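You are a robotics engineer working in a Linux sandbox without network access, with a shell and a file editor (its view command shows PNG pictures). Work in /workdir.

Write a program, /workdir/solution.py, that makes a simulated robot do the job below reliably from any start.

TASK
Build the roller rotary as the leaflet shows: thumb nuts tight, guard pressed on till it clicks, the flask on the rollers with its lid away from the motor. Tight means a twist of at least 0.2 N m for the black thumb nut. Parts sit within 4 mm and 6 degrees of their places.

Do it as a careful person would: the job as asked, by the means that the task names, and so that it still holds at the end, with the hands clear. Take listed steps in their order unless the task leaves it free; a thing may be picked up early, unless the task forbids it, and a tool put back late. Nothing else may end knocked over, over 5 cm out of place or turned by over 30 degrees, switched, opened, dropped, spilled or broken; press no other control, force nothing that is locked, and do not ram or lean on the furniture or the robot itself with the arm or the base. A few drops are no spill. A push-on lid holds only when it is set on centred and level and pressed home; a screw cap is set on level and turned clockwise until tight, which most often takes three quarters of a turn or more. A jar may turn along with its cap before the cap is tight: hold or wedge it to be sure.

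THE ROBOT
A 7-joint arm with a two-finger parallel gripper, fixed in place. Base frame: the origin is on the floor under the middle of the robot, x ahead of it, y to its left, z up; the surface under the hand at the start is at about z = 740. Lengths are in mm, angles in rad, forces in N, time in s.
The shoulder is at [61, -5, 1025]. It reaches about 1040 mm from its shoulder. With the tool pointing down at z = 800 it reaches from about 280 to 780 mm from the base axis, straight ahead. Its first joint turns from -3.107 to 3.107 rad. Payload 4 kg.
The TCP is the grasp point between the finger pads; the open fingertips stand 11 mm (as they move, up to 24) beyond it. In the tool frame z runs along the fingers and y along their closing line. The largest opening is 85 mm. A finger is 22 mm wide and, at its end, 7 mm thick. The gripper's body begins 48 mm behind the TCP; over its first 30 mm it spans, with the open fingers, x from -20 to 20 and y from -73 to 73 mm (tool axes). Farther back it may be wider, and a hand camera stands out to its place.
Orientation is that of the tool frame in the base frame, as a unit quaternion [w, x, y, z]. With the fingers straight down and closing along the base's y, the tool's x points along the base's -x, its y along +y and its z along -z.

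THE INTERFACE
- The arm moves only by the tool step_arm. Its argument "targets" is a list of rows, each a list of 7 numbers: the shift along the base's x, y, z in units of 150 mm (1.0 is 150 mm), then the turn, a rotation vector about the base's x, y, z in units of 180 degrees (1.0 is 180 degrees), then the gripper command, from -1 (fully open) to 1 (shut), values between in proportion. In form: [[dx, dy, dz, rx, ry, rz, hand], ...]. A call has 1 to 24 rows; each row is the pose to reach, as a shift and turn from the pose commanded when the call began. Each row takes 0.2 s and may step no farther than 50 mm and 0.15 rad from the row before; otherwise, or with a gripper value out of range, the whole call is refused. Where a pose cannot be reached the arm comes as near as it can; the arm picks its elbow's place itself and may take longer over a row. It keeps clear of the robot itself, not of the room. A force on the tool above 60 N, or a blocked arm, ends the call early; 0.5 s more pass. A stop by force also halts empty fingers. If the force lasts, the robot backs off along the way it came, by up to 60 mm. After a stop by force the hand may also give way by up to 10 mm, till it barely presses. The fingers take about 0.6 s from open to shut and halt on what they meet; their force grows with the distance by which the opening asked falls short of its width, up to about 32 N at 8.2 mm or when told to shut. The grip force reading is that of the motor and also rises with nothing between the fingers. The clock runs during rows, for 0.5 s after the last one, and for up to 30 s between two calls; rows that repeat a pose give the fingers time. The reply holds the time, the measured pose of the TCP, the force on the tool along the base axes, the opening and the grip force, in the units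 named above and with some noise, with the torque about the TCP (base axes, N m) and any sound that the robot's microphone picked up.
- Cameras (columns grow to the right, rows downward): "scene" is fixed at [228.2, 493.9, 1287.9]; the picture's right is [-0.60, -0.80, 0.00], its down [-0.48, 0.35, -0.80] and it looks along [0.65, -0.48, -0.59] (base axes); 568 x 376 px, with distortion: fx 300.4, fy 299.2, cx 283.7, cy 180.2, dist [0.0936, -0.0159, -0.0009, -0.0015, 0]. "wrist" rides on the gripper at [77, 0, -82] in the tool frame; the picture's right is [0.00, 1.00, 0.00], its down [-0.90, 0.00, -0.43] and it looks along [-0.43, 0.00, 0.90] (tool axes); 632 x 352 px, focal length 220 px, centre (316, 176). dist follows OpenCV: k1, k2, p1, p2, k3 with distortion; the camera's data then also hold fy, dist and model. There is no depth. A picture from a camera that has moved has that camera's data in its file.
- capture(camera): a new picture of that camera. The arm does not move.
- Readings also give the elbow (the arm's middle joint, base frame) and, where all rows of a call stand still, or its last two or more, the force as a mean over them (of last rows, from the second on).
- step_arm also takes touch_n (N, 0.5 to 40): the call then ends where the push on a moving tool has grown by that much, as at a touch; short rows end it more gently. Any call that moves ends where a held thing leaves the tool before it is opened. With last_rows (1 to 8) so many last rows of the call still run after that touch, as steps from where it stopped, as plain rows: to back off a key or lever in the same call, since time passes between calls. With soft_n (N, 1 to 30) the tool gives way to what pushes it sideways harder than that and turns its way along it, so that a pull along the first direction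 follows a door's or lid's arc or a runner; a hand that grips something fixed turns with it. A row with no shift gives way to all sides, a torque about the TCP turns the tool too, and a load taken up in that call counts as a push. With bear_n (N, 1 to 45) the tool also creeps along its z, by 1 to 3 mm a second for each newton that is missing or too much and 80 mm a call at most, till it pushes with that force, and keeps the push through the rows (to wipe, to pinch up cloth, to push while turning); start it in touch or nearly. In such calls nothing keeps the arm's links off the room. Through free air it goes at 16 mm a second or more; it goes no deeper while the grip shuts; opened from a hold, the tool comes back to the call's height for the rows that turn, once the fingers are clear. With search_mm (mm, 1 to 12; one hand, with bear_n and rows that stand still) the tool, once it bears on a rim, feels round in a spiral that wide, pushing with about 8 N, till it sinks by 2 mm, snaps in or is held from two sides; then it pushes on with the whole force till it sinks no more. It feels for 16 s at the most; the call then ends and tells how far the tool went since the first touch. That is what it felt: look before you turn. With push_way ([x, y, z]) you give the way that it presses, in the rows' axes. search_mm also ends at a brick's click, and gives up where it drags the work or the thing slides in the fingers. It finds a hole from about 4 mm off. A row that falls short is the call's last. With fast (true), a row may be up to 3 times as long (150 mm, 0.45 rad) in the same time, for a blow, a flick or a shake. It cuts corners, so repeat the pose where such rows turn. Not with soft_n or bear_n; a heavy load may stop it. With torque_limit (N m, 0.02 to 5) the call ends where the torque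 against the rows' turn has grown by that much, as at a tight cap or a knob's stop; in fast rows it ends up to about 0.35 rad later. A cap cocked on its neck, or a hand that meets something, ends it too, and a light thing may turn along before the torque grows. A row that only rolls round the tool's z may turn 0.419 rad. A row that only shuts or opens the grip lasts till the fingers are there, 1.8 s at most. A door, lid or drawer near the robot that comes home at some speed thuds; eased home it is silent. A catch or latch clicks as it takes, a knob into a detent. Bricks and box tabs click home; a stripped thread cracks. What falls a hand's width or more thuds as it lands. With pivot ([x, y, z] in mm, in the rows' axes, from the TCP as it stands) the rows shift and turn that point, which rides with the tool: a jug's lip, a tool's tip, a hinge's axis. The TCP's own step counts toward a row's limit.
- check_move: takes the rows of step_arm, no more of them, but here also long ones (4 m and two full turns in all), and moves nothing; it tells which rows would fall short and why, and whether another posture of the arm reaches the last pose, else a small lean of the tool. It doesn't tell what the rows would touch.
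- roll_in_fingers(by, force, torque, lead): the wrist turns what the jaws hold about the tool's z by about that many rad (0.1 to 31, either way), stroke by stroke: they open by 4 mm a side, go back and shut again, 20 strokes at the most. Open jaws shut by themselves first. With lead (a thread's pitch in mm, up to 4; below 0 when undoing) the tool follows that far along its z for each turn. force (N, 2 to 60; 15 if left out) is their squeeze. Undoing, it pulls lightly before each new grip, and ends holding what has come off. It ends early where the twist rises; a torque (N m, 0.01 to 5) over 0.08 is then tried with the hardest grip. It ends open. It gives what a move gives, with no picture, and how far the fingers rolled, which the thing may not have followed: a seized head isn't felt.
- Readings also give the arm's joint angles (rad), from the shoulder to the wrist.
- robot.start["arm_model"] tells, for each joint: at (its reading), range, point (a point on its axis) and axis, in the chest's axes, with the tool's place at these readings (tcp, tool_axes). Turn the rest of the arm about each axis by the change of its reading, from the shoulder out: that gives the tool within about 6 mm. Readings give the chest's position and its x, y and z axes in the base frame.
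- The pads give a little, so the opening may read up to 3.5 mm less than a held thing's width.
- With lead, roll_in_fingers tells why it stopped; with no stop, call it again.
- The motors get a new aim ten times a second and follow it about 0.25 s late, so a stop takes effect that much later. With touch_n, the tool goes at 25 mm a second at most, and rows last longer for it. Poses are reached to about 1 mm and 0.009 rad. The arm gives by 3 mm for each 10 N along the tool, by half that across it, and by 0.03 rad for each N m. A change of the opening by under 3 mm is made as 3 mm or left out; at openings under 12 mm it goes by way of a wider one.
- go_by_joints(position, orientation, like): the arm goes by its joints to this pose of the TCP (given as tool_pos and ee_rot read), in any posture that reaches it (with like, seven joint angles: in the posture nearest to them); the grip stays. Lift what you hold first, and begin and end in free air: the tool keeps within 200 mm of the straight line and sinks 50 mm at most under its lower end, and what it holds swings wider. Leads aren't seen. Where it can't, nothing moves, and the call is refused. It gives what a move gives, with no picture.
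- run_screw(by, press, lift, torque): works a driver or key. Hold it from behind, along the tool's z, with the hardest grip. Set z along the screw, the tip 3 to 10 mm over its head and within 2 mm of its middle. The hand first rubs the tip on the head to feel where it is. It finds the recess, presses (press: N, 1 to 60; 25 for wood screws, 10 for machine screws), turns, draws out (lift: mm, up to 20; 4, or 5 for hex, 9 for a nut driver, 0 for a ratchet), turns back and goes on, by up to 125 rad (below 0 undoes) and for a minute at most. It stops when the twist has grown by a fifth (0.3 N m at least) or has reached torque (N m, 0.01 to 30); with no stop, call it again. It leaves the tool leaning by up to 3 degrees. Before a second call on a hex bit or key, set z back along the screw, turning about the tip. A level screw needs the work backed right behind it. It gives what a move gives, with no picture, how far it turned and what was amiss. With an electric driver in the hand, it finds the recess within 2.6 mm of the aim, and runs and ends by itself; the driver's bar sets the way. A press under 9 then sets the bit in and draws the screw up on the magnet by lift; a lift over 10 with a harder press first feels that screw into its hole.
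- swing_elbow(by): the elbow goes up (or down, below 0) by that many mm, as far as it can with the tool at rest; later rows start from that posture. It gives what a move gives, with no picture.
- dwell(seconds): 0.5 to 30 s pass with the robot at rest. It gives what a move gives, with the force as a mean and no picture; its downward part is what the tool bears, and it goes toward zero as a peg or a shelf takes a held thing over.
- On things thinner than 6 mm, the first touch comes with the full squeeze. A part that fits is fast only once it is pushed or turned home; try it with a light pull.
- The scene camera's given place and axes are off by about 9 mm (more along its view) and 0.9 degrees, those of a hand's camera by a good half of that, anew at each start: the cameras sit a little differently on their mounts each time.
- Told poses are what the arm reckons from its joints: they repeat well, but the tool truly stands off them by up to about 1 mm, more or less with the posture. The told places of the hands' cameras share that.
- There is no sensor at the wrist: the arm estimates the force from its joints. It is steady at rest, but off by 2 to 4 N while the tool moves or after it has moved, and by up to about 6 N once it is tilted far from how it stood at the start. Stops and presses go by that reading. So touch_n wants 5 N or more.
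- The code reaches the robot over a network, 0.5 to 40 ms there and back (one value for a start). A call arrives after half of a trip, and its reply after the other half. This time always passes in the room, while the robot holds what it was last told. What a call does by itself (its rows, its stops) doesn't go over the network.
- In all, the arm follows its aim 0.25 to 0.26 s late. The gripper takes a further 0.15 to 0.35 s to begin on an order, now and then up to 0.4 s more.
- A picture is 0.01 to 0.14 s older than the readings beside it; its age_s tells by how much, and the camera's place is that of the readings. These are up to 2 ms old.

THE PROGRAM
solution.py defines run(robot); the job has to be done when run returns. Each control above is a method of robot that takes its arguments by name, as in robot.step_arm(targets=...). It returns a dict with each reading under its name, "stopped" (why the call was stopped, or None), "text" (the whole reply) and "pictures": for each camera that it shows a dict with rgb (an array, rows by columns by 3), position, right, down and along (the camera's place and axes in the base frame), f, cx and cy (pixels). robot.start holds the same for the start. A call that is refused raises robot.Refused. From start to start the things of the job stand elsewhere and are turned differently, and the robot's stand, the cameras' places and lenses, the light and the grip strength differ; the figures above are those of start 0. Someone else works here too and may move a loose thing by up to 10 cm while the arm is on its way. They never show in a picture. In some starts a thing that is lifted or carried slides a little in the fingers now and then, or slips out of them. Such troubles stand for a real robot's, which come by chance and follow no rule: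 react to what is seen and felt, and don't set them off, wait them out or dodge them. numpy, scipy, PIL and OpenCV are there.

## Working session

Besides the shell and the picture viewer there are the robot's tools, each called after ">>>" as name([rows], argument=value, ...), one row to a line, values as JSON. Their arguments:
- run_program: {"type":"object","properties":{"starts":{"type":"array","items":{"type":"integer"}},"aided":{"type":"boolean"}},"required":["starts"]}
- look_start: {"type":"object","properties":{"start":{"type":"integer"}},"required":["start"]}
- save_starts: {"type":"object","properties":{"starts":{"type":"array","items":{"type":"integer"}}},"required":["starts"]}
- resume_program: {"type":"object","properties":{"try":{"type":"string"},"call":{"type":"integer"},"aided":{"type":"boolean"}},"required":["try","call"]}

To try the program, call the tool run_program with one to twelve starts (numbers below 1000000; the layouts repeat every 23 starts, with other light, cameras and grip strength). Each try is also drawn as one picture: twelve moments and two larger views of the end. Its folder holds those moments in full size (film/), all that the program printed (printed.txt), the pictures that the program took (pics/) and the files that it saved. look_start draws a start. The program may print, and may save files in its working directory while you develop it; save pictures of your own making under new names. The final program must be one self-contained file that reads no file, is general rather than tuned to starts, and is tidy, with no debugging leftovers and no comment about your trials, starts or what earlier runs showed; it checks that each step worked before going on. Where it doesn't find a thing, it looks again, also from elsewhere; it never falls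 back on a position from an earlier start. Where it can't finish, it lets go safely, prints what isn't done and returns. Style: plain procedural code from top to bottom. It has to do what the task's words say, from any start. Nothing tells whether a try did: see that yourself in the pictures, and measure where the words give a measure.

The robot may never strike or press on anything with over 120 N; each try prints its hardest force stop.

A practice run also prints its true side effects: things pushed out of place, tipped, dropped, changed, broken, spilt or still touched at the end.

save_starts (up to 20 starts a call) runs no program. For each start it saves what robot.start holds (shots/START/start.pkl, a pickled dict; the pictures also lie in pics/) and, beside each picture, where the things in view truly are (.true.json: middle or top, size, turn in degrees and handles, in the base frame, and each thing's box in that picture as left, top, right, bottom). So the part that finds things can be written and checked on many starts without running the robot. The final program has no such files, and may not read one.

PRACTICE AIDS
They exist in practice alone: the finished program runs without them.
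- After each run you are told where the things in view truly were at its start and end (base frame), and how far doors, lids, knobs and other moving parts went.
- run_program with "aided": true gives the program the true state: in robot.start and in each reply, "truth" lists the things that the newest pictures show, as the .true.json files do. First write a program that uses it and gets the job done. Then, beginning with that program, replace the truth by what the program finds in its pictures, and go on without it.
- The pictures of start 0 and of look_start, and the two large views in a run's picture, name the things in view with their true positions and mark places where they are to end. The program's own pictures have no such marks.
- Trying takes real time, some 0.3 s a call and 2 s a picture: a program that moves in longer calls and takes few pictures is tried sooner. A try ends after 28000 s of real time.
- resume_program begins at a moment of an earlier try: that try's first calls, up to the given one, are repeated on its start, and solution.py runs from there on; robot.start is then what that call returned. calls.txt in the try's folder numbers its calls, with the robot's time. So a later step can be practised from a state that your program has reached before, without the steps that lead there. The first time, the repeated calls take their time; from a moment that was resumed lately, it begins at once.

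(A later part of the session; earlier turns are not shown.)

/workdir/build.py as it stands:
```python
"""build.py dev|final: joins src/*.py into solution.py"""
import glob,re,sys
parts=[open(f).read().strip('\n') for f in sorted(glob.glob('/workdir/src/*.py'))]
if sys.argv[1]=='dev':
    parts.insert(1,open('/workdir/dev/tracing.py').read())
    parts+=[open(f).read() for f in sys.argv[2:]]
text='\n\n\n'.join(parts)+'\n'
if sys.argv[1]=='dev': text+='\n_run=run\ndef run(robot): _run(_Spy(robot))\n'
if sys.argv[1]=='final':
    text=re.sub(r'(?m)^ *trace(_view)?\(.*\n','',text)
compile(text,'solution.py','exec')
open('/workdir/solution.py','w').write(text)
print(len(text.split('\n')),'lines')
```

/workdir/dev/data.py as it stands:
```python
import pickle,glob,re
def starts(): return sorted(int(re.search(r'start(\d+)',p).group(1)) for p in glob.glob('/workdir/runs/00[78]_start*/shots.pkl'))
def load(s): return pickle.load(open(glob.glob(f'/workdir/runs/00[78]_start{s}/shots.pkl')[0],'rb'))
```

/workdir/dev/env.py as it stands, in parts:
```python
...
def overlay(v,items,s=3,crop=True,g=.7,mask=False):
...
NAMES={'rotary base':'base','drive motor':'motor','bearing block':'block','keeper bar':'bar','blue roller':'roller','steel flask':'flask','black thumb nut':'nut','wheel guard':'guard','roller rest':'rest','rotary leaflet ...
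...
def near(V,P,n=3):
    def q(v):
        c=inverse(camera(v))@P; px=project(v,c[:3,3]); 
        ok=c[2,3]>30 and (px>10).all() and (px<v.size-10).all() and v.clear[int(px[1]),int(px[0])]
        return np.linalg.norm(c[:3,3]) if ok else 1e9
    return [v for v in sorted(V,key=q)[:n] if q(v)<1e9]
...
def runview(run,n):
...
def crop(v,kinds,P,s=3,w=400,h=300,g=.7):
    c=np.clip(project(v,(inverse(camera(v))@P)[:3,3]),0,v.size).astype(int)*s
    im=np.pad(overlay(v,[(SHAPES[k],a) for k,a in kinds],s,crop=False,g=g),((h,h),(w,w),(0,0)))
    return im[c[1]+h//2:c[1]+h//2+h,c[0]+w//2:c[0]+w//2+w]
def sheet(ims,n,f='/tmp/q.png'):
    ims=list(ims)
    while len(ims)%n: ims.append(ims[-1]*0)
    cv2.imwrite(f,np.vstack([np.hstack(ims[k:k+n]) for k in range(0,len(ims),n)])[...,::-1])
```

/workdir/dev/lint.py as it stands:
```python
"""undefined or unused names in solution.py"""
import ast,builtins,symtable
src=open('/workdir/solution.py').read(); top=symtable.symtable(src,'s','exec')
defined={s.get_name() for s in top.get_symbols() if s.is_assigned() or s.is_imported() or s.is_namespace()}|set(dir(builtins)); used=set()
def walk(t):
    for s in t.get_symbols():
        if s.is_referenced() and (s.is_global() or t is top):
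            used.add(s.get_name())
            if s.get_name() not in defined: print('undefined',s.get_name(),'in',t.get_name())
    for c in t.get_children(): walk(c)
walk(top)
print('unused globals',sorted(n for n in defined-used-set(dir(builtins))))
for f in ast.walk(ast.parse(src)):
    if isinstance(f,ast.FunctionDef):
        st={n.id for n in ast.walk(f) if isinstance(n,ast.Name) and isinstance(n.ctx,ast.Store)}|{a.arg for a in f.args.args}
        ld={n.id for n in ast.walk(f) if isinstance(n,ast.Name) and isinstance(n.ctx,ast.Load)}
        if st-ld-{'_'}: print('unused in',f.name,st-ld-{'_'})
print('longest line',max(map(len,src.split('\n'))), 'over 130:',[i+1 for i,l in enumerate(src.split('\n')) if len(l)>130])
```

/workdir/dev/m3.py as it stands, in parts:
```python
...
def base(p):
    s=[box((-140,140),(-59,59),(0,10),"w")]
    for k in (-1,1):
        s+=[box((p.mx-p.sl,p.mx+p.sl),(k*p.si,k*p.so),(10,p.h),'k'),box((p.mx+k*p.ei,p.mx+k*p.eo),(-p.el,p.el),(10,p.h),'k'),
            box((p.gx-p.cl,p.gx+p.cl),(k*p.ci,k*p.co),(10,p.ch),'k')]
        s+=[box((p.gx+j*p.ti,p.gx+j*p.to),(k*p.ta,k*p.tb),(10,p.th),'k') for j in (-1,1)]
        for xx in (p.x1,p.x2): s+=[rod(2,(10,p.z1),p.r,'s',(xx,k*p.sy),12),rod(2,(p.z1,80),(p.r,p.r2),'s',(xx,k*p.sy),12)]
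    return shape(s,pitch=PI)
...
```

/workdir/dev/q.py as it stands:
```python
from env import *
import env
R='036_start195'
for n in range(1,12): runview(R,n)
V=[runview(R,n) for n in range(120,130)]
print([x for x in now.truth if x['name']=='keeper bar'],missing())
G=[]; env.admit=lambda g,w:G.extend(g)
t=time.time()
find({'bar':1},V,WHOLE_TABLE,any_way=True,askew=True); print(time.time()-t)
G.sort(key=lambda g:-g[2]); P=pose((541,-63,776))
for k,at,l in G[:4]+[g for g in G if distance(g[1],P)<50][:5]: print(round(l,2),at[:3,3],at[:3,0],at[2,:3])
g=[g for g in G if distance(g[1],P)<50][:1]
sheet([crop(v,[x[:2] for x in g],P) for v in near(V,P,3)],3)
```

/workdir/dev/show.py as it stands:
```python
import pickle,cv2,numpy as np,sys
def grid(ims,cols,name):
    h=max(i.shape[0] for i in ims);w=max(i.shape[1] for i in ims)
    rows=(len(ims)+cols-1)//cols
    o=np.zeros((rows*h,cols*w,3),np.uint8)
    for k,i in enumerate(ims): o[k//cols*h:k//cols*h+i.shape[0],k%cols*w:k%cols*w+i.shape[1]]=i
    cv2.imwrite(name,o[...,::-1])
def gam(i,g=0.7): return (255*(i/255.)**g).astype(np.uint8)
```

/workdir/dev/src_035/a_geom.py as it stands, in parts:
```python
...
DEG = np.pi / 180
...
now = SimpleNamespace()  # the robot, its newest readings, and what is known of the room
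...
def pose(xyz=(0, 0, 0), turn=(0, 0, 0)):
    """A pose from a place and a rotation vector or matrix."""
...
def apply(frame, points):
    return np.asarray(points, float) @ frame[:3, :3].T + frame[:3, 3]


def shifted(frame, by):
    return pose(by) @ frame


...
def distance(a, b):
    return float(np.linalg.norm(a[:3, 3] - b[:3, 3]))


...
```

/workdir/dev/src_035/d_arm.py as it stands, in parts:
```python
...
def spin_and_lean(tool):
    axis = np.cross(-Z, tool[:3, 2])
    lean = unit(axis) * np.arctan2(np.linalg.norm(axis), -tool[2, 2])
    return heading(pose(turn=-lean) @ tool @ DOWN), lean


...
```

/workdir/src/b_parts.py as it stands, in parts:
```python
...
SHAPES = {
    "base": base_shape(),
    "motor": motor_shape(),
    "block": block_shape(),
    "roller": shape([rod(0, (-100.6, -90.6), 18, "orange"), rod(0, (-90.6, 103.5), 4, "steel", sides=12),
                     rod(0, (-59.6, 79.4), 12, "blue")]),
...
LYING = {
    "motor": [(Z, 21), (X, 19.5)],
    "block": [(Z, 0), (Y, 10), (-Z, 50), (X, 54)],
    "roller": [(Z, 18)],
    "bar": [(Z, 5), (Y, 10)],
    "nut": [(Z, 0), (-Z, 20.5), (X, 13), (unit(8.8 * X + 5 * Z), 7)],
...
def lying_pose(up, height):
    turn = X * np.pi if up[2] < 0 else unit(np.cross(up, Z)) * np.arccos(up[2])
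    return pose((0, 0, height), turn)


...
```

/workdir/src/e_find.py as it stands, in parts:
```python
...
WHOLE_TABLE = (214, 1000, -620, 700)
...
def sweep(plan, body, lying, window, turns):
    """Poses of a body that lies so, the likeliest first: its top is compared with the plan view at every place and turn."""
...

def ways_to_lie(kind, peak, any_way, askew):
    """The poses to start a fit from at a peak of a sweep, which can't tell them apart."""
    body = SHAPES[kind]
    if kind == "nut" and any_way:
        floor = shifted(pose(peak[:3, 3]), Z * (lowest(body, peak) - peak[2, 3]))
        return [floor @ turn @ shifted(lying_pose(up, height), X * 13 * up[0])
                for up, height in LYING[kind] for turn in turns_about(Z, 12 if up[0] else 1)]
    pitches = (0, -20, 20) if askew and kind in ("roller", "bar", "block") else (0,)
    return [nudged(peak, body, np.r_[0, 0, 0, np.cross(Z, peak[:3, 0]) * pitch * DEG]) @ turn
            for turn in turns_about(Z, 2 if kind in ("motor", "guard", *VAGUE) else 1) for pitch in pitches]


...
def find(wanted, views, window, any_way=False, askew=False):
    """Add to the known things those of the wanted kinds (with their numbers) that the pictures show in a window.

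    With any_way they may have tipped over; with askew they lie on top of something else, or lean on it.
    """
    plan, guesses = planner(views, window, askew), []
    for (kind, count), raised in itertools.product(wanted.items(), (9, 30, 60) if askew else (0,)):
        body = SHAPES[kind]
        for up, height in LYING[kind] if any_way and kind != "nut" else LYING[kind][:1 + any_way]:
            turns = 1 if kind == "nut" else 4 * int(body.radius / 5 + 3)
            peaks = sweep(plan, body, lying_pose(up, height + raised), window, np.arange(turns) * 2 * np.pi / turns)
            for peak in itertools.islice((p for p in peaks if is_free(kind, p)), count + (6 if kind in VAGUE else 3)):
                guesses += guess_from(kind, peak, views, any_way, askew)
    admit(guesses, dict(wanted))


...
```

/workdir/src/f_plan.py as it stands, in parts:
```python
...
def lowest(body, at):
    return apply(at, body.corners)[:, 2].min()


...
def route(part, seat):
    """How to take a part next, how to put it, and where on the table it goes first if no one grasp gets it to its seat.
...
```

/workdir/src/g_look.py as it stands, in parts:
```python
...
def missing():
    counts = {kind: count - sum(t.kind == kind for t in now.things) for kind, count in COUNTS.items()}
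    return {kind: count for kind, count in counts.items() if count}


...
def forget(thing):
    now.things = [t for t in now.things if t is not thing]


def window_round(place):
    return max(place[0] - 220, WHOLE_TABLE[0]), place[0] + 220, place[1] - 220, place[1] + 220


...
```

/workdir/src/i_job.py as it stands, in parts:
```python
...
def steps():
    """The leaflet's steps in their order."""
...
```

View /tmp/q.png

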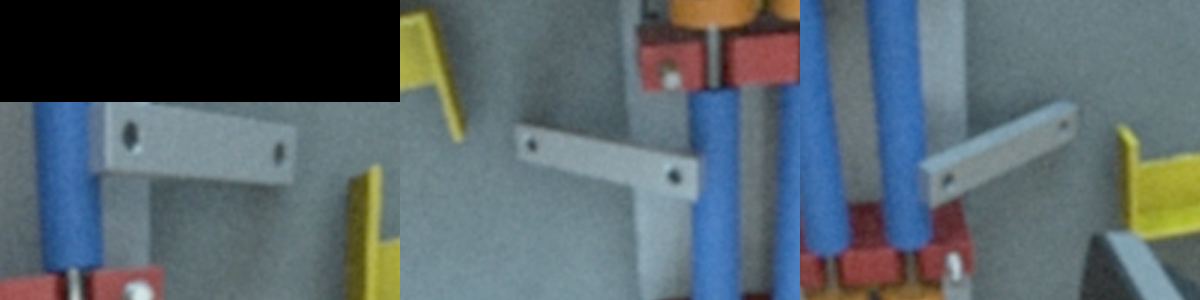

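```bash
cd /workdir && python - <<'E'
def sub(f,a,b):
    s=open(f).read(); assert s.count(a)==1,(f,a,s.count(a)); open(f,'w').write(s.replace(a,b))
sub('src/e_find.py','''    for (kind, count), raised in itertools.product(wanted.items(), (9, 30, 60) if askew else (0,)):
        body = SHAPES[kind]
        for up, height in LYING[kind] if any_way and kind != "nut" else LYING[kind][:1 + any_way]:
            turns = 1 if kind == "nut" else 4 * int(body.radius / 5 + 3)
            peaks = sweep(plan, body, lying_pose(up, height + raised), window, np.arange(turns) * 2 * np.pi / turns)
''','''    for kind, count in wanted.items():
        turns = 1 if kind == "nut" else 4 * int(SHAPES[kind].radius / 5 + 3)
        for lying in sweep_poses(kind, any_way, askew):
            peaks = sweep(plan, SHAPES[kind], lying, window, np.arange(turns) * 2 * np.pi / turns)
''')
sub('src/e_find.py','''def ways_to_lie(''','''def sweep_poses(kind, any_way, askew):
    """The poses to sweep for: lying on the table or, with askew, raised off it or propped up at one end."""
    body = SHAPES[kind]
    level = [lying_pose(*way) for way in (LYING[kind] if any_way and kind != "nut" else LYING[kind][:1 + any_way])]
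    if not askew:
        return level
    across = X if kind == "guard" else Y
    propped = [pose(turn=across * pitch * DEG) @ at for at in level[:2] for pitch in (-36, -18, 18, 36) if kind != "nut"]
    return ([shifted(at, Z * raised) for at in level for raised in (9, 30, 60)] +
            [shifted(at, -Z * lowest(body, at)) for at in propped])


def ways_to_lie(''')
E
cd dev; cat >> q.py <<'E'
bar=SimpleNamespace(kind='bar',at=G[0][1],done=False); now.things.append(bar)
now.aim=now.tool; now.reply={'joint angles':[0]*7}
r=route(bar,steps()[5]); print(r and (spin_and_lean(r[0].tool),spin_and_lean(r[1].tool),r[2] and r[2].at))
for n in range(1,12): runview('035_start192',n)
V=[runview('035_start192',n) for n in (56,57)]
bar=min([t for t in now.things if t.kind=='bar'],key=lambda t:distance(t.at,now.base.at)); forget(bar); G.clear()
find({'bar':1},V,window_round(bar.at[:3,3]),any_way=True,askew=True); G.sort(key=lambda g:-g[2])
bar.at=G[0][1]; now.things.append(bar); print(G[0][2],bar.at[:3,3])
r=route(bar,steps()[5]); print(r and (spin_and_lean(r[0].tool),spin_and_lean(r[1].tool),r[0].width,r[1].opening,r[2] and r[2].at))
E
python q.py
```

```text
[{'name': 'keeper bar', 'centre': [406.0, -376.0, 745.0], 'size': [108.0, 20.0, 10.0], 'yaw': -9.0, 'tilt': 0, 'foot_top_z': [740.0, 750.0]}, {'name': 'keeper bar', 'centre': [541.0, -64.0, 776.0], 'size': [108.0, 20.0, 10.0], 'yaw': 4.0, 'tilt': 36, 'foot_top_z': [740.0, 812.0]}] {'bar': 1}
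44.93273186683655
0.69 [542.17 -65.23 776.11] [-0.81 -0.05 -0.59] [-0.59  0.14  0.8 ]
0.69 [542.17 -65.23 776.11] [-0.81 -0.05 -0.59] [-0.59  0.14  0.8 ]
0.52 [544.7  -65.86 775.19] [-0.85 -0.02 -0.52] [-0.52  0.11  0.84]
0.42 [ 576.92 -113.97  787.15] [-0.09  0.98 -0.17] [-0.17  0.02  0.99]
0.69 [542.17 -65.23 776.11] [-0.81 -0.05 -0.59] [-0.59  0.14  0.8 ]
0.69 [542.17 -65.23 776.11] [-0.81 -0.05 -0.59] [-0.59  0.14  0.8 ]
0.52 [544.7  -65.86 775.19] [-0.85 -0.02 -0.52] [-0.52  0.11  0.84]
((3.1314470824662655, array([-0.1 , -0.28,  0.  ])), (2.617993877991494, array([ 0.17,  0.3 , -0.  ])), array([[   0.87,    0.5 ,    0.  ,  430.  ],
       [  -0.5 ,    0.87,    0.  , -210.  ],
       [   0.  ,    0.  ,    1.  ,  745.  ],
       [   0.  ,    0.  ,    0.  ,    1.  ]]))
0.877881107230981 [698.97  78.76 814.03]
((3.0381976141217275, array([-0.14,  0.01,  0.  ])), (-2.617993877991495, array([ 0., -0.,  0.])), np.int64(10), np.int64(30), array([[ -0.87,   0.  ,  -0.5 , 430.  ],
       [ -0.5 ,  -0.  ,   0.87, 360.  ],
       [  0.  ,   1.  ,   0.  , 750.  ],
       [  0.  ,   0.  ,   0.  ,   1.  ]]))
```

```bash
cd /workdir && python build.py final && python dev/lint.py; python build.py dev dev/drops_seat.py
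```

```text
1701 lines
unused globals ['run']
longest line 128 over 130: []
1795 lines
```

>>> run_program(starts=[195,183,180,189,177,171], aided=true)

```text
start 195: the program ran to its end; ended at 1751 s after 777 calls; force stops 0; side effects: none; picture: runs/037_start195/film.png
truly, at the start (base frame, mm): rotary base middle [615.0, -55.0, 780.0], turned -85.0 degrees; drive motor middle [451.0, -262.0, 761.0], turned -47.0 degrees; bearing block middle [701.0, -260.0, 765.0], turned 33.0 degrees; keeper bar middle [406.0, -376.0, 745.0], turned -9.0 degrees; bearing block middle [421.0, -171.0, 765.0], turned -168.0 degrees; keeper bar middle [571.0, -264.0, 745.0], turned 25.0 degrees; blue roller middle [532.0, 246.0, 765.0], turned -87.0 degrees; blue roller middle [594.0, 249.0, 765.0], turned -87.0 degrees; steel flask middle [746.0, 301.0, 767.0], turned -98.0 degrees; black thumb nut middle [727.0, -15.0, 750.0], turned 50.0 degrees; black thumb nut middle [374.0, 60.0, 750.0], turned 167.0 degrees; black thumb nut middle [400.0, 191.0, 750.0], turned -120.0 degrees; black thumb nut middle [521.0, -381.0, 750.0], turned -98.0 degrees; wheel guard middle [417.0, -38.0, 751.0], turned 101.0 degrees; rotary leaflet middle [867.0, -16.0, 873.0], turned -90.0 degrees
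truly, at the end (base frame, mm): rotary base middle [615.0, -55.0, 780.0], turned -85.0 degrees; drive motor middle [607.0, 41.0, 773.0], turned -85.0 degrees; bearing block middle [626.0, -172.0, 777.0], turned 5.0 degrees; keeper bar middle [610.0, -9.0, 807.0], turned 5.0 degrees; bearing block middle [611.0, -9.0, 777.0], turned -175.0 degrees; keeper bar middle [600.0, -76.0, 810.0], turned 10.0 degrees; blue roller middle [639.0, -78.0, 793.0], turned -85.0 degrees; blue roller middle [597.0, -82.0, 793.0], turned -85.0 degrees; steel flask middle [746.0, 301.0, 767.0], turned -98.0 degrees; black thumb nut middle [727.0, -15.0, 750.0], turned 50.0 degrees; black thumb nut middle [374.0, 60.0, 750.0], turned 167.0 degrees; black thumb nut middle [400.0, 191.0, 750.0], turned -120.0 degrees; black thumb nut middle [521.0, -381.0, 750.0], turned -98.0 degrees; wheel guard middle [417.0, -38.0, 751.0], turned 101.0 degrees; rotary leaflet middle [867.0, -16.0, 873.0], turned -90.0 degrees
truly, parts that move: brown gift box lid flap turns from 90 (shut) to 0 (open) degrees: 0 at the start, 0 to 0 on the way, 0 at the end; brown gift box left lid wing turns from 90 (shut) to 0 (open) degrees: 0 at the start, 0 to 0 on the way, 0 at the end
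Trouble with the motor in its pocket: staged drop.
Trouble with the motor in its pocket: the motor slipped out of the fingers.
Trouble with a bearing block on its studs: the arm was stopped on its way (stopped in row 5: the held thing left the tool; the commanded pose is now the measured one).
Trouble with a bearing block on its studs: staged drop.
Trouble with a bearing block on its studs: the block is not where it was.
Trouble with a roller in its notches: staged drop.
Trouble with a roller in its notches: the roller is not where it was.
Trouble with a roller in its notches: staged drop.
Trouble with a roller in its notches: the arm was stopped on its way (stopped in row 6: the held thing left the tool; the commanded pose is now the measured one).
Trouble with a keeper bar on its studs: staged drop.
Trouble with a keeper bar on its studs: no loose bar was found.
Trouble with a keeper bar on its studs: no loose bar was found.
Trouble with a keeper bar on its studs: no loose bar was found.
Trouble with a keeper bar on its studs: no loose bar was found.
Trouble with a keeper bar on its studs: no loose bar was found.
Trouble with a keeper bar on its studs: no loose bar was found.
FAILED a keeper bar on its studs was tried 6 times

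start 183: the program ran to its end; ended at 1411 s after 642 calls; force stops 0; side effects: none; picture: runs/037_start183/film.png
truly, at the start (base frame, mm): rotary base middle [630.0, 137.0, 780.0], turned 92.0 degrees; drive motor middle [555.0, -64.0, 761.0], turned 135.0 degrees; bearing block middle [411.0, 153.0, 765.0], turned 101.0 degrees; keeper bar middle [335.0, -189.0, 745.0], turned -115.0 degrees; bearing block middle [601.0, -140.0, 765.0], turned 10.0 degrees; keeper bar middle [711.0, -264.0, 745.0], turned -14.0 degrees; blue roller middle [414.0, 354.0, 755.0], turned -73.0 degrees; blue roller middle [672.0, 437.0, 765.0], turned -102.0 degrees; steel flask middle [799.0, 419.0, 769.0], turned -4.0 degrees; black thumb nut middle [481.0, 162.0, 750.0], turned -178.0 degrees; black thumb nut middle [527.0, 118.0, 750.0], turned -151.0 degrees; black thumb nut middle [655.0, -72.0, 750.0], turned -51.0 degrees; black thumb nut middle [453.0, -117.0, 750.0], turned -49.0 degrees; wheel guard middle [581.0, -266.0, 751.0], turned 93.0 degrees
truly, at the end (base frame, mm): rotary base middle [630.0, 137.0, 780.0], turned 92.0 degrees; drive motor middle [634.0, 40.0, 773.0], turned 92.0 degrees; bearing block middle [625.0, 255.0, 777.0], turned 2.0 degrees; keeper bar middle [631.0, 90.0, 807.0], turned 2.0 degrees; bearing block middle [632.0, 90.0, 777.0], turned 2.0 degrees; keeper bar middle [641.0, 78.0, 820.0], turned 0.0 degrees; blue roller middle [608.0, 160.0, 793.0], turned 92.0 degrees; blue roller middle [649.0, 164.0, 793.0], turned 92.0 degrees; steel flask middle [799.0, 419.0, 769.0], turned -4.0 degrees; black thumb nut middle [481.0, 162.0, 750.0], turned -178.0 degrees; black thumb nut middle [527.0, 118.0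, 750.0], turned -151.0 degrees; black thumb nut middle [441.0, -989.0, 750.0], turned -157.0 degrees; black thumb nut middle [453.0, -117.0, 750.0], turned -49.0 degrees; wheel guard middle [581.0, -266.0, 751.0], turned 93.0 degrees; brown gift box lid flap middle [623.0, -470.0, 741.0], turned to -0.0 degrees (shut 90.0, open 0.0); box leaflet middle [882.0, -420.0, 873.0], turned -90.0 degrees
truly, parts that move: brown gift box left lid wing turns from 90 (shut) to 0 (open) degrees: 0 at the start, 0 to 0 on the way, 0 at the end; brown gift box lid flap turns from 90 (shut) to 0 (open) degrees: 0 at the start, 0 to 0 on the way, -0 at the end; brown gift box lid turns from 90 (shut) to 0 (open) degrees: 0 at the start, 0 to 0 on the way, 0 at the end; brown gift box left back ear turns from 90 (shut) to 0 (open) degrees: -0 at the start, -0 to -0 on the way, -0 at the end
Trouble with the motor in its pocket: the motor is not where it was.
Trouble with the motor in its pocket: staged drop.
Trouble with a bearing block on its studs: staged drop.
Trouble with a bearing block on its studs: no grasp was found for the block where it lay.
Trouble with a bearing block on its studs: no grasp was found for the block where it lay.
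Trouble with a bearing block on its studs: staged drop.
Trouble with a keeper bar on its studs: staged drop.
Trouble with a keeper bar on its studs: staged drop.
Trouble with a keeper bar on its studs: no loose bar was found.
Trouble with a keeper bar on its studs: no loose bar was found.
Trouble with a keeper bar on its studs: no loose bar was found.
Trouble with a keeper bar on its studs: no loose bar was found.
Trouble with a keeper bar on its studs: no loose bar was found.
FAILED a keeper bar on its studs was tried 6 times

start 180: the program ran to its end; ended at 1918 s after 892 calls; force stops 0; side effects: none; picture: runs/037_start180/film.png
truly, at the start (base frame, mm): rotary base middle [574.0, -22.0, 780.0], turned -84.0 degrees; drive motor middle [715.0, -110.0, 761.0], turned 102.0 degrees; bearing block middle [715.0, -433.0, 765.0], turned 60.0 degrees; keeper bar middle [538.0, -301.0, 745.0], turned 133.0 degrees; bearing block middle [400.0, -32.0, 765.0], turned 24.0 degrees; keeper bar middle [712.0, -274.0, 745.0], turned -79.0 degrees; blue roller middle [541.0, 252.0, 765.0], turned -90.0 degrees; blue roller middle [603.0, 252.0, 765.0], turned -90.0 degrees; steel flask middle [768.0, 300.0, 767.0], turned -17.0 degrees; black thumb nut middle [417.0, 224.0, 750.0], turned 6.0 degrees; black thumb nut middle [457.0, -113.0, 750.0], turned -107.0 degrees; black thumb nut middle [628.0, -227.0, 750.0], turned -152.0 degrees; black thumb nut middle [726.0, 19.0, 750.0], turned 24.0 degrees; wheel guard middle [541.0, -462.0, 751.0], turned -134.0 degrees; roller rest middle [608.0, 250.0, 749.0], turned -90.0 degrees
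truly, at the end (base frame, mm): rotary base middle [574.0, -22.0, 780.0], turned -84.0 degrees; drive motor middle [564.0, 75.0, 773.0], turned -84.0 degrees; bearing block middle [586.0, -138.0, 777.0], turned -174.0 degrees; keeper bar middle [568.0, 26.0, 807.0], turned -174.0 degrees; bearing block middle [568.0, 25.0, 777.0], turned 6.0 degrees; keeper bar middle [585.0, -138.0, 807.0], turned 6.0 degrees; blue roller middle [597.0, -45.0, 793.0], turned -84.0 degrees; blue roller middle [555.0, -48.0, 793.0], turned -84.0 degrees; steel flask middle [577.0, -58.0, 825.0], turned -84.0 degrees; black thumb nut middle [417.0, 224.0, 750.0], turned 6.0 degrees; black thumb nut middle [526.0, 21.0, 829.0], turned 138.0 degrees; black thumb nut middle [660.0, -353.0, 752.0], turned -69.0 degrees; black thumb nut middle [612.0, 30.0, 829.0], turned 65.0 degrees; wheel guard middle [509.0, -7.0, 781.0], turned -21.0 degrees; rotary leaflet middle [881.0, -33.0, 873.0], turned -91.0 degrees; roller rest middle [607.0, 250.0, 749.0], turned -90.0 degrees
truly, parts that move: brown gift box lid flap turns from 90 (shut) to 0 (open) degrees: 0 at the start, 0 to 0 on the way, 0 at the end; brown gift box left lid wing turns from 90 (shut) to 0 (open) degrees: 0 at the start, 0 to 0 on the way, 0 at the end; brown gift box lid turns from 90 (shut) to 0 (open) degrees: 0 at the start, 0 to 0 on the way, 0 at the end
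Trouble with the motor in its pocket: staged drop.
Trouble with a bearing block on its studs: staged drop.
Trouble with a bearing block on its studs: staged drop.
Trouble with a roller in its notches: staged drop.
Trouble with a roller in its notches: staged drop.
Trouble with a keeper bar on its studs: staged drop.
Trouble with a keeper bar on its studs: staged drop.
Trouble with a thumb nut tight: staged drop.
Trouble with the guard clicked on: staged drop.
Trouble with the guard clicked on: no loose guard was found.
Trouble with the guard clicked on: no loose guard was found.
Trouble with the guard clicked on: no loose guard was found.
Trouble with the guard clicked on: no loose guard was found.
Trouble with the guard clicked on: no loose guard was found.
FAILED the guard clicked on was tried 6 times
Trouble with the flask on the rollers: no free way was found for the hand.

start 189: the program ran to its end; ended at 484 s after 215 calls; force stops 0; side effects: none; picture: runs/037_start189/film.png
truly, at the start (base frame, mm): rotary base middle [608.0, 10.0, 780.0], turned -90.0 degrees; drive motor middle [375.0, -26.0, 761.0], turned -156.0 degrees; bearing block middle [717.0, -127.0, 765.0], turned 84.0 degrees; keeper bar middle [641.0, -266.0, 745.0], turned -153.0 degrees; bearing block middle [548.0, -237.0, 765.0], turned 93.0 degrees; keeper bar middle [672.0, -365.0, 745.0], turned 33.0 degrees; blue roller middle [603.0, 339.0, 765.0], turned -97.0 degrees; blue roller middle [665.0, 332.0, 765.0], turned -97.0 degrees; steel flask middle [408.0, 90.0, 767.0], turned -66.0 degrees; black thumb nut middle [498.0, 17.0, 750.0], turned -130.0 degrees; black thumb nut middle [709.0, -41.0, 750.0], turned -105.0 degrees; black thumb nut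 middle [395.0, -330.0, 750.0], turned 111.0 degrees; black thumb nut middle [554.0, -349.0, 750.0], turned 63.0 degrees; wheel guard middle [357.0, -176.0, 751.0], turned 128.0 degrees
truly, at the end (base frame, mm): rotary base middle [608.0, 10.0, 780.0], turned -90.0 degrees; drive motor middle [608.0, 107.0, 773.0], turned -90.0 degrees; keeper bar middle [641.0, -266.0, 745.0], turned -153.0 degrees; bearing block middle [504.0, -239.0, 750.0], turned 90.0 degrees; keeper bar middle [672.0, -365.0, 745.0], turned 33.0 degrees; blue roller middle [603.0, 339.0, 765.0], turned -97.0 degrees; blue roller middle [665.0, 332.0, 765.0], turned -97.0 degrees; steel flask middle [408.0, 90.0, 767.0], turned -66.0 degrees; black thumb nut middle [498.0, 17.0, 750.0], turned -130.0 degrees; black thumb nut middle [395.0, -330.0, 750.0], turned 111.0 degrees; black thumb nut middle [554.0, -349.0, 750.0], turned 63.0 degrees; wheel guard middle [357.0, -176.0, 751.0], turned 128.0 degrees; rotary leaflet middle [872.0, -24.0, 873.0], turned -91.0 degrees
truly, parts that move: brown gift box lid flap turns from 90 (shut) to 0 (open) degrees: 0 at the start, 0 to 0 on the way, 0 at the end; brown gift box left lid wing turns from 90 (shut) to 0 (open) degrees: 0 at the start, 0 to 0 on the way, 0 at the end
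Trouble with the motor in its pocket: staged drop.
Trouble with the motor in its pocket: the arm was stopped on its way (stopped in row 4: the held thing left the tool; the commanded pose is now the measured one).
Trouble with the motor in its pocket: the motor did not come up (stopped in row 6: the held thing left the tool; the commanded pose is now the measured one).
Trouble with a bearing block on its studs: staged drop.
Trouble with a bearing block on its studs: no grasp was found for the block where it lay.
Trouble with a bearing block on its studs: no grasp was found for the block where it lay.
Trouble with a bearing block on its studs: no grasp was found for the block where it lay.
Trouble with a bearing block on its studs: no grasp was found for the block where it lay.
Trouble with a bearing block on its studs: no grasp was found for the block where it lay.
FAILED a bearing block on its studs was tried 6 times

start 177: the program ran to its end; ended at 1348 s after 670 calls; force stops 0; side effects: roll nut10 on the floor; picture: runs/037_start177/film.png
truly, at the start (base frame, mm): rotary base middle [608.0, 110.0, 780.0], turned -90.0 degrees; drive motor middle [718.0, -20.0, 761.0], turned -120.0 degrees; bearing block middle [544.0, -309.0, 765.0], turned 60.0 degrees; keeper bar middle [683.0, -168.0, 745.0], turned 146.0 degrees; bearing block middle [428.0, 8.0, 765.0], turned 61.0 degrees; keeper bar middle [401.0, -103.0, 745.0], turned 140.0 degrees; blue roller middle [545.0, 425.0, 765.0], turned -100.0 degrees; blue roller middle [606.0, 414.0, 765.0], turned -100.0 degrees; steel flask middle [448.0, 333.0, 767.0], turned 70.0 degrees; black thumb nut middle [717.0, 145.0, 750.0], turned -39.0 degrees; black thumb nut middle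 [550.0, -175.0, 750.0], turned 150.0 degrees; black thumb nut middle [502.0, 129.0, 750.0], turned 138.0 degrees; black thumb nut middle [504.0, -44.0, 750.0], turned 13.0 degrees; wheel guard middle [366.0, -227.0, 751.0], turned -173.0 degrees; roller rest middle [611.0, 412.0, 749.0], turned -100.0 degrees
truly, at the end (base frame, mm): rotary base middle [607.0, 110.0, 780.0], turned -91.0 degrees; drive motor middle [608.0, 207.0, 773.0], turned -91.0 degrees; bearing block middle [608.0, 157.0, 777.0], turned 179.0 degrees; keeper bar middle [607.0, 157.0, 807.0], turned 179.0 degrees; bearing block middle [606.0, -7.0, 777.0], turned 0.0 degrees; keeper bar middle [606.0, -7.0, 807.0], turned 180.0 degrees; blue roller middle [627.0, 83.0, 793.0], turned -91.0 degrees; blue roller middle [585.0, 85.0, 793.0], turned -91.0 degrees; steel flask middle [606.0, 74.0, 826.0], turned -91.0 degrees; black thumb nut middle [717.0, 145.0, 750.0], turned -39.0 degrees; black thumb nut middle [651.0, 157.0, 829.0], turned 42.0 degrees; black thumb nut middle [565.0, 157.0, 829.0], turned -109.0 degrees; wheel guard middle [608.0, 184.0, 785.0], turned -90.0 degrees; rotary leaflet middle [871.0, 100.0, 873.0], turned -89.0 degrees; roller rest middle [611.0, 412.0, 749.0], turned -100.0 degrees
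truly, parts that move: brown gift box lid flap turns from 90 (shut) to 0 (open) degrees: 0 at the start, 0 to 0 on the way, 0 at the end; brown gift box lid turns from 90 (shut) to 0 (open) degrees: 0 at the start, 0 to 0 on the way, 0 at the end; brown gift box left lid wing turns from 90 (shut) to 0 (open) degrees: 0 at the start, 0 to 0 on the way, 0 at the end; brown gift box left back ear turns from 90 (shut) to 0 (open) degrees: 0 at the start, 0 to 0 on the way, 0 at the end
Trouble with the motor in its pocket: staged drop.
Trouble with a bearing block on its studs: staged drop.
Trouble with a bearing block on its studs: staged drop.
Trouble with a roller in its notches: staged drop.
Trouble with a roller in its notches: staged drop.
Trouble with a keeper bar on its studs: staged drop.
Trouble with a keeper bar on its studs: no grasp was found for the bar where it lay.
Trouble with a keeper bar on its studs: no grasp was found for the bar where it lay.
Trouble with a keeper bar on its studs: staged drop.
Trouble with a keeper bar on its studs: no grasp was found for the bar where it lay.
Trouble with a keeper bar on its studs: no grasp was found for the bar where it lay.
Trouble with a thumb nut tight: staged drop.
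Trouble with the guard clicked on: staged drop.
Trouble with the flask on the rollers: no free way was found for the hand.

start 171: the program ran to its end; ended at 2215 s after 1023 calls; force stops 0; side effects: roll flask on the floor; picture: runs/037_start171/film.png
truly, at the start (base frame, mm): rotary base middle [711.0, 12.0, 780.0], turned 77.0 degrees; drive motor middle [538.0, 150.0, 761.0], turned 99.0 degrees; bearing block middle [453.0, -37.0, 765.0], turned 165.0 degrees; keeper bar middle [563.0, -281.0, 745.0], turned 54.0 degrees; bearing block middle [537.0, -187.0, 765.0], turned 6.0 degrees; keeper bar middle [682.0, -394.0, 745.0], turned 71.0 degrees; blue roller middle [602.0, 393.0, 765.0], turned -116.0 degrees; blue roller middle [658.0, 365.0, 765.0], turned -116.0 degrees; steel flask middle [753.0, 392.0, 775.0], turned -130.0 degrees; black thumb nut middle [519.0, -95.0, 750.0], turned 178.0 degrees; black thumb nut middle [403.0, 221.0, 750.0], turned -109.0 degrees; black thumb nut middle [575.0, 78.0, 750.0], turned 32.0 degrees; black thumb nut middle [678.0, -242.0, 750.0], turned -4.0 degrees; wheel guard middle [780.0, -347.0, 751.0], turned 8.0 degrees; roller rest middle [662.0, 361.0, 749.0], turned -116.0 degrees
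truly, at the end (base frame, mm): rotary base middle [711.0, 12.0, 780.0], turned 77.0 degrees; drive motor middle [691.0, -83.0, 773.0], turned 77.0 degrees; bearing block middle [737.0, 126.0, 777.0], turned -13.0 degrees; keeper bar middle [736.0, 126.0, 807.0], turned 167.0 degrees; bearing block middle [702.0, -35.0, 777.0], turned -12.0 degrees; keeper bar middle [701.0, -35.0, 807.0], turned 168.0 degrees; blue roller middle [696.0, 39.0, 793.0], turned 78.0 degrees; blue roller middle [738.0, 30.0, 793.0], turned 78.0 degrees; black thumb nut middle [659.0, -25.0, 829.0], turned 59.0 degrees; black thumb nut middle [403.0, 221.0, 750.0], turned -109.0 degrees; black thumb nut middle [712.0, 4.0, 808.0], turned -66.0 degrees; black thumb nut middle [743.0, -44.0, 829.0], turned -112.0 degrees; wheel guard middle [695.0, -61.0, 785.0], turned 77.0 degrees; brown gift box left lid wing middle [572.0, -609.0, 741.0], turned to 0.0 degrees (shut 90.0, open 0.0); brown gift box lid flap middle [673.0, -520.0, 741.0], turned to 0.0 degrees (shut 90.0, open 0.0); brown gift box lid middle [673.0, -612.0, 741.0], turned to 0.0 degrees (shut 90.0, open 0.0)
truly, parts that move: brown gift box lid flap turns from 90 (shut) to 0 (open) degrees: 0 at the start, 0 to 0 on the way, 0 at the end; brown gift box lid turns from 90 (shut) to 0 (open) degrees: 0 at the start, 0 to 0 on the way, 0 at the end; brown gift box left lid wing turns from 90 (shut) to 0 (open) degrees: 0 at the start, 0 to 0 on the way, 0 at the end; brown gift box left back ear turns from 90 (shut) to 0 (open) degrees: 0 at the start, 0 to 0 on the way, 0 at the end
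Trouble with the motor in its pocket: staged drop.
Trouble with a bearing block on its studs: staged drop.
Trouble with a bearing block on its studs: staged drop.
Trouble with a bearing block on its studs: the grasp missed the block.
Trouble with a roller in its notches: staged drop.
Trouble with a roller in its notches: staged drop.
Trouble with a keeper bar on its studs: staged drop.
Trouble with a keeper bar on its studs: the grasp missed the bar.
Trouble with a keeper bar on its studs: staged drop.
Trouble with a thumb nut tight: staged drop.
Trouble with the guard clicked on: staged drop.
Trouble with the flask on the rollers: staged drop.
Trouble with the flask on the rollers: no loose flask was found.
Trouble with the flask on the rollers: no loose flask was found.
Trouble with the flask on the rollers: no loose flask was found.
Trouble with the flask on the rollers: no loose flask was found.
Trouble with the flask on the rollers: no loose flask was found.
FAILED the flask on the rollers was tried 6 times
```

```bash
cd /workdir/dev && for r in 037_start195 037_start183 037_start180; do grep -E "view|TROUBLE" ../runs/$r/log.txt | awk '/view/{v=$3; next} /no loose/{printf v" "} END{print ""}'; done; grep -v -E "send|travel|stock|follow|held|\] base" ../runs/037_start189/log.txt | cut -c1-150 | awk '/STAGED block/{f=1} f' | awk '/view/{v=$3; next} {print v": "$0}'
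cat > askew.py <<'E'
from env import *
import env,re
def case(R,kind,P,k=0):
    L=open(glob.glob(f'/workdir/runs/{R}*/log.txt')[0]).read().split('\n'); ends=[]
    for l in L:
        w=l.split()
        if len(w)>2 and w[1]=='view': n=int(w[2])
        if 'no loose '+kind in l: ends.append(n)
    for n in range(1,12): runview(R,n)
    V=[runview(R,n) for n in range(ends[k]-9,ends[k]+1)]; P=pose(P)
    return V,P
def test(R,kind,P,k=0):
    V,P=case(R,kind,P,k)
    print(R,[(x['centre'],x['yaw'],x['tilt']) for x in now.truth if NAMES.get(x['name'])==kind],missing())
    G=[]; env.admit=lambda g,w:G.extend(g); t=time.time()
    find({kind:1},V,WHOLE_TABLE,any_way=True,askew=True)
    G.sort(key=lambda g:-g[2]); mid=lambda a:apply(a,SHAPES[kind].corners.mean(0))
    g=[g for g in G if np.linalg.norm(mid(g[1])-P[:3,3])<40]
    for k,at,l in G[:2]+g[:2]: print('   ',round(l,2),mid(at),at[2,:3],round(time.time()-t))
    return [crop(v,[x[:2] for x in g[:1]],P,3,400,260) for v in near(V,P,3)]
CASES=[('037_start195','bar',(600,-76,810)),('037_start183','bar',(641,78,820)),('037_start180','guard',(509,-7,781))]
if __name__=='__main__':
    ims=[]
    for c in CASES:
        r=test(*c); ims+=r+[r[0]*0]*(3-len(r))
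    sheet(ims,3)
E
python askew.py
```

```text
164 184 204 224 244 264 
122 144 166 188 210 
180 202 224 246 268 
: [283|440] STAGED block -36.97 [629.14  21.24 740.28]
: [283|440] TROUBLE staged drop
43: [295|446] seated block [ 0.06  1.87 -0.94] 1.81 0.19 ('TRUE', [22.4, 27.0, 1.0])
53: [329|475] admit leaflet [871. -24. 744.] 0.82
53: [329|478] admit leaflet [1093.  392.  740.] 0.95
53: [329|481] admit leaflet [ 882. -519.  743.] 0.75
53: [329|686] admit block [631.  22. 756.] 0.79
53: [329|695] TROUBLE no grasp was found for the block where it lay
55: [388|731] drag [ 0.1  -0.4   0.01] [-50.   0.   0.] F[-2, -1, 7] w0.0 j[-0.4, 1.0, 0.1, 1.1, 0.1, 1.4, 0.4]  
55: [390|733] TROUBLE no grasp was found for the block where it lay
57: [404|747] admit block [ 557. -235.  750.] 0.81
57: [420|764] drag [ 1.09  0.44 -0.05] [-25.   0.   0.] F[0, -2, 6] w0.0 j[-0.4, 1.0, 0.1, 1.2, 0.0, 1.2, 0.4]  
57: [422|766] TROUBLE no grasp was found for the block where it lay
59: [450|791] drag [ 0.35 -0.62  0.31] [-21.65 -12.5    0.  ] F[0, -2, 6] w0.0 j[-0.3, 0.9, 0.0, 1.4, 0.2, 1.0, 0.7]  
59: [451|793] TROUBLE no grasp was found for the block where it lay
61: [465|804] admit block [ 529. -238.  749.] 0.81
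61: [479|817] drag [-0.3   0.21 -0.9 ] [-17.68 -17.68   0.  ] F[-1, -1, 5] w0.0 j[-0.1, 0.9, 0.3, 1.5, 0.1, 0.9, -0.5]  
61: [481|819] TROUBLE no grasp was found for the block where it lay
61: [481|819] TROUBLE FAILED a bearing block on its studs was tried 6 times
037_start195 [([610.0, -9.0, 807.0], 5.0, 0), ([600.0, -76.0, 810.0], 10.0, 0)] {'bar': 1}
    0.37 [733.09 303.85 802.64] [-0.44  0.73 -0.52] 38
    0.33 [ 606.19 -608.42  748.29] [-0.    0.64  0.77] 38
037_start183 [([631.0, 90.0, 807.0], 2.0, 0), ([641.0, 78.0, 820.0], 0.0, 29)] {'bar': 1, 'nut': 1}
    0.43 [578.44 155.06 765.38] [ 0.21 -0.02  0.98] 35
    0.41 [646.12  73.35 808.39] [-0.12  0.98 -0.18] 35
    0.41 [646.12  73.35 808.39] [-0.12  0.98 -0.18] 35
    0.36 [644.22  74.23 810.78] [ 0.02  0.95 -0.31] 35
037_start180 [([520.0, -4.0, 785.0], -7.0, 98)] {'guard': 1}
    0.44 [520.95 -15.06 777.78] [-0.86  0.5  -0.14] 98
    0.38 [524.19 -11.14 757.14] [-0.99  0.1  -0.09] 98
    0.44 [520.95 -15.06 777.78] [-0.86  0.5  -0.14] 98
    0.38 [524.19 -11.14 757.14] [-0.99  0.1  -0.09] 98
```

View /tmp/q.png

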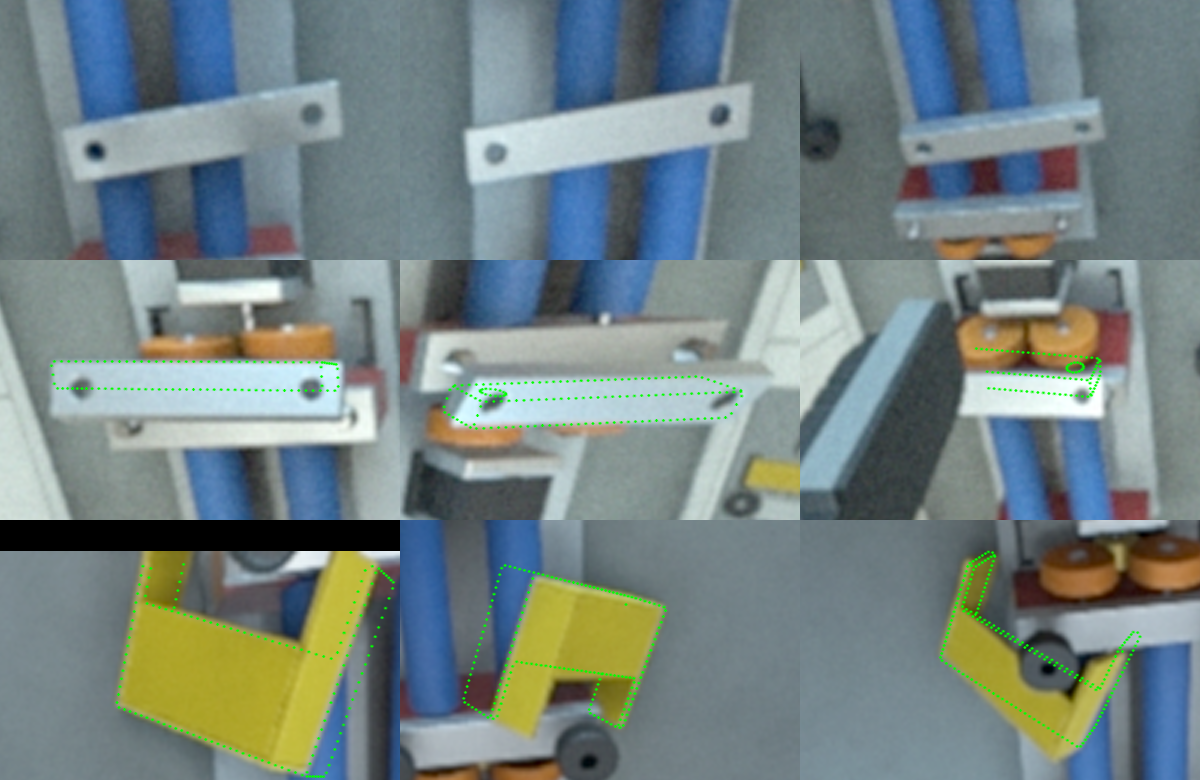

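```bash
cd /workdir/dev && cat > q.py <<'E'
from env import *
R='037_start189'; last=None
for n in range(1,62):
    v=runview(R,n); b=sorted((x['centre'],x['tilt']) for x in now.truth if x['name']=='bearing block')
    if b!=last and len(b)==2: print(n,b); last=b
print([(t.kind,t.at[:3,3].round()) for t in now.things])
ims=[]
for n in (54,57,61):
    v=runview(R,n); ims.append(cv2.resize(overlay(v,[(SHAPES[t.kind],t.at) for t in now.things if t.kind=='block'],2,crop=False),(632,352)))
sheet(ims,2)
E
python q.py; grep -E "route|TROUBLE|STAGED" ../runs/037_start189/log.txt | cut -c1-130 | head -12
```

```text
1 [([548.0, -237.0, 765.0], 0), ([717.0, -127.0, 765.0], 0)]
42 [([548.0, -237.0, 765.0], 0), ([635.0, 35.0, 778.0], 32)]
56 [([532.0, -237.0, 750.0], 90), ([635.0, 35.0, 778.0], 32)]
58 [([510.0, -236.0, 750.0], 90), ([635.0, 35.0, 778.0], 32)]
60 [([504.0, -239.0, 750.0], 90), ([635.0, 35.0, 778.0], 32)]
[('base', array([608.,  10., 740.])), ('nut', array([ 554., -349.,  740.])), ('nut', array([709., -41., 740.])), ('nut', array([497.,  17., 740.])), ('nut', array([ 394., -330.,  740.])), ('guard', array([ 383., -156.,  751.])), ('bar', array([ 642., -266.,  743.])), ('bar', array([ 673., -365.,  743.])), ('roller', array([603., 340., 764.])), ('roller', array([665., 333., 764.])), ('rest', array([670., 329., 739.])), ('flask', array([407.,  90., 767.])), ('motor', array([608., 119., 773.])), ('leaflet', array([871., -24., 744.])), ('leaflet', array([1093.,  392.,  740.])), ('leaflet', array([ 882., -519.,  743.])), ('block', array([631.,  22., 756.])), ('block', array([ 513., -246.,  749.]))]
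[80|171] route motor [385.37 -21.03 761.12] direct [array([-156.01,   -0.03,    0.04]), array([-89.94,   0.  ,   0.  ])] 61.50 61.
[100|187] STAGED motor -43.39 [594.99 110.55 760.96]
[100|187] TROUBLE staged drop
[141|356] route motor [654.84 111.77 779.1 ] direct [array([-83.01,  -7.48,   5.  ]), array([-90.,   0.,  -0.])] 61.50 61.50
[185|376] TROUBLE the arm was stopped on its way (stopped in row 4: the held thing left the tool; the commanded pose is now the me
[210|391] route motor [646.36 178.68 760.92] direct [array([-117.55,    0.14,   -0.07]), array([90.,  0.,  0.])] 61.50 61.50
[227|400] TROUBLE the motor did not come up (stopped in row 6: the held thing left the tool; the commanded pose is now the measure
[238|407] route motor [644.35 176.8  760.5 ] direct [array([-114.07,    0.32,   -0.39]), array([89.94,  0.  , -0.  ])] 61.50 61.50
[265|426] route block [ 717.93 -127.07  739.27] direct [array([83.5 , -0.02, -0.53]), array([-179.99,    0.  ,   -0.  ])] 40 32
[283|440] STAGED block -36.97 [629.14  21.24 740.28]
[283|440] TROUBLE staged drop
[329|695] TROUBLE no grasp was found for the block where it lay
```

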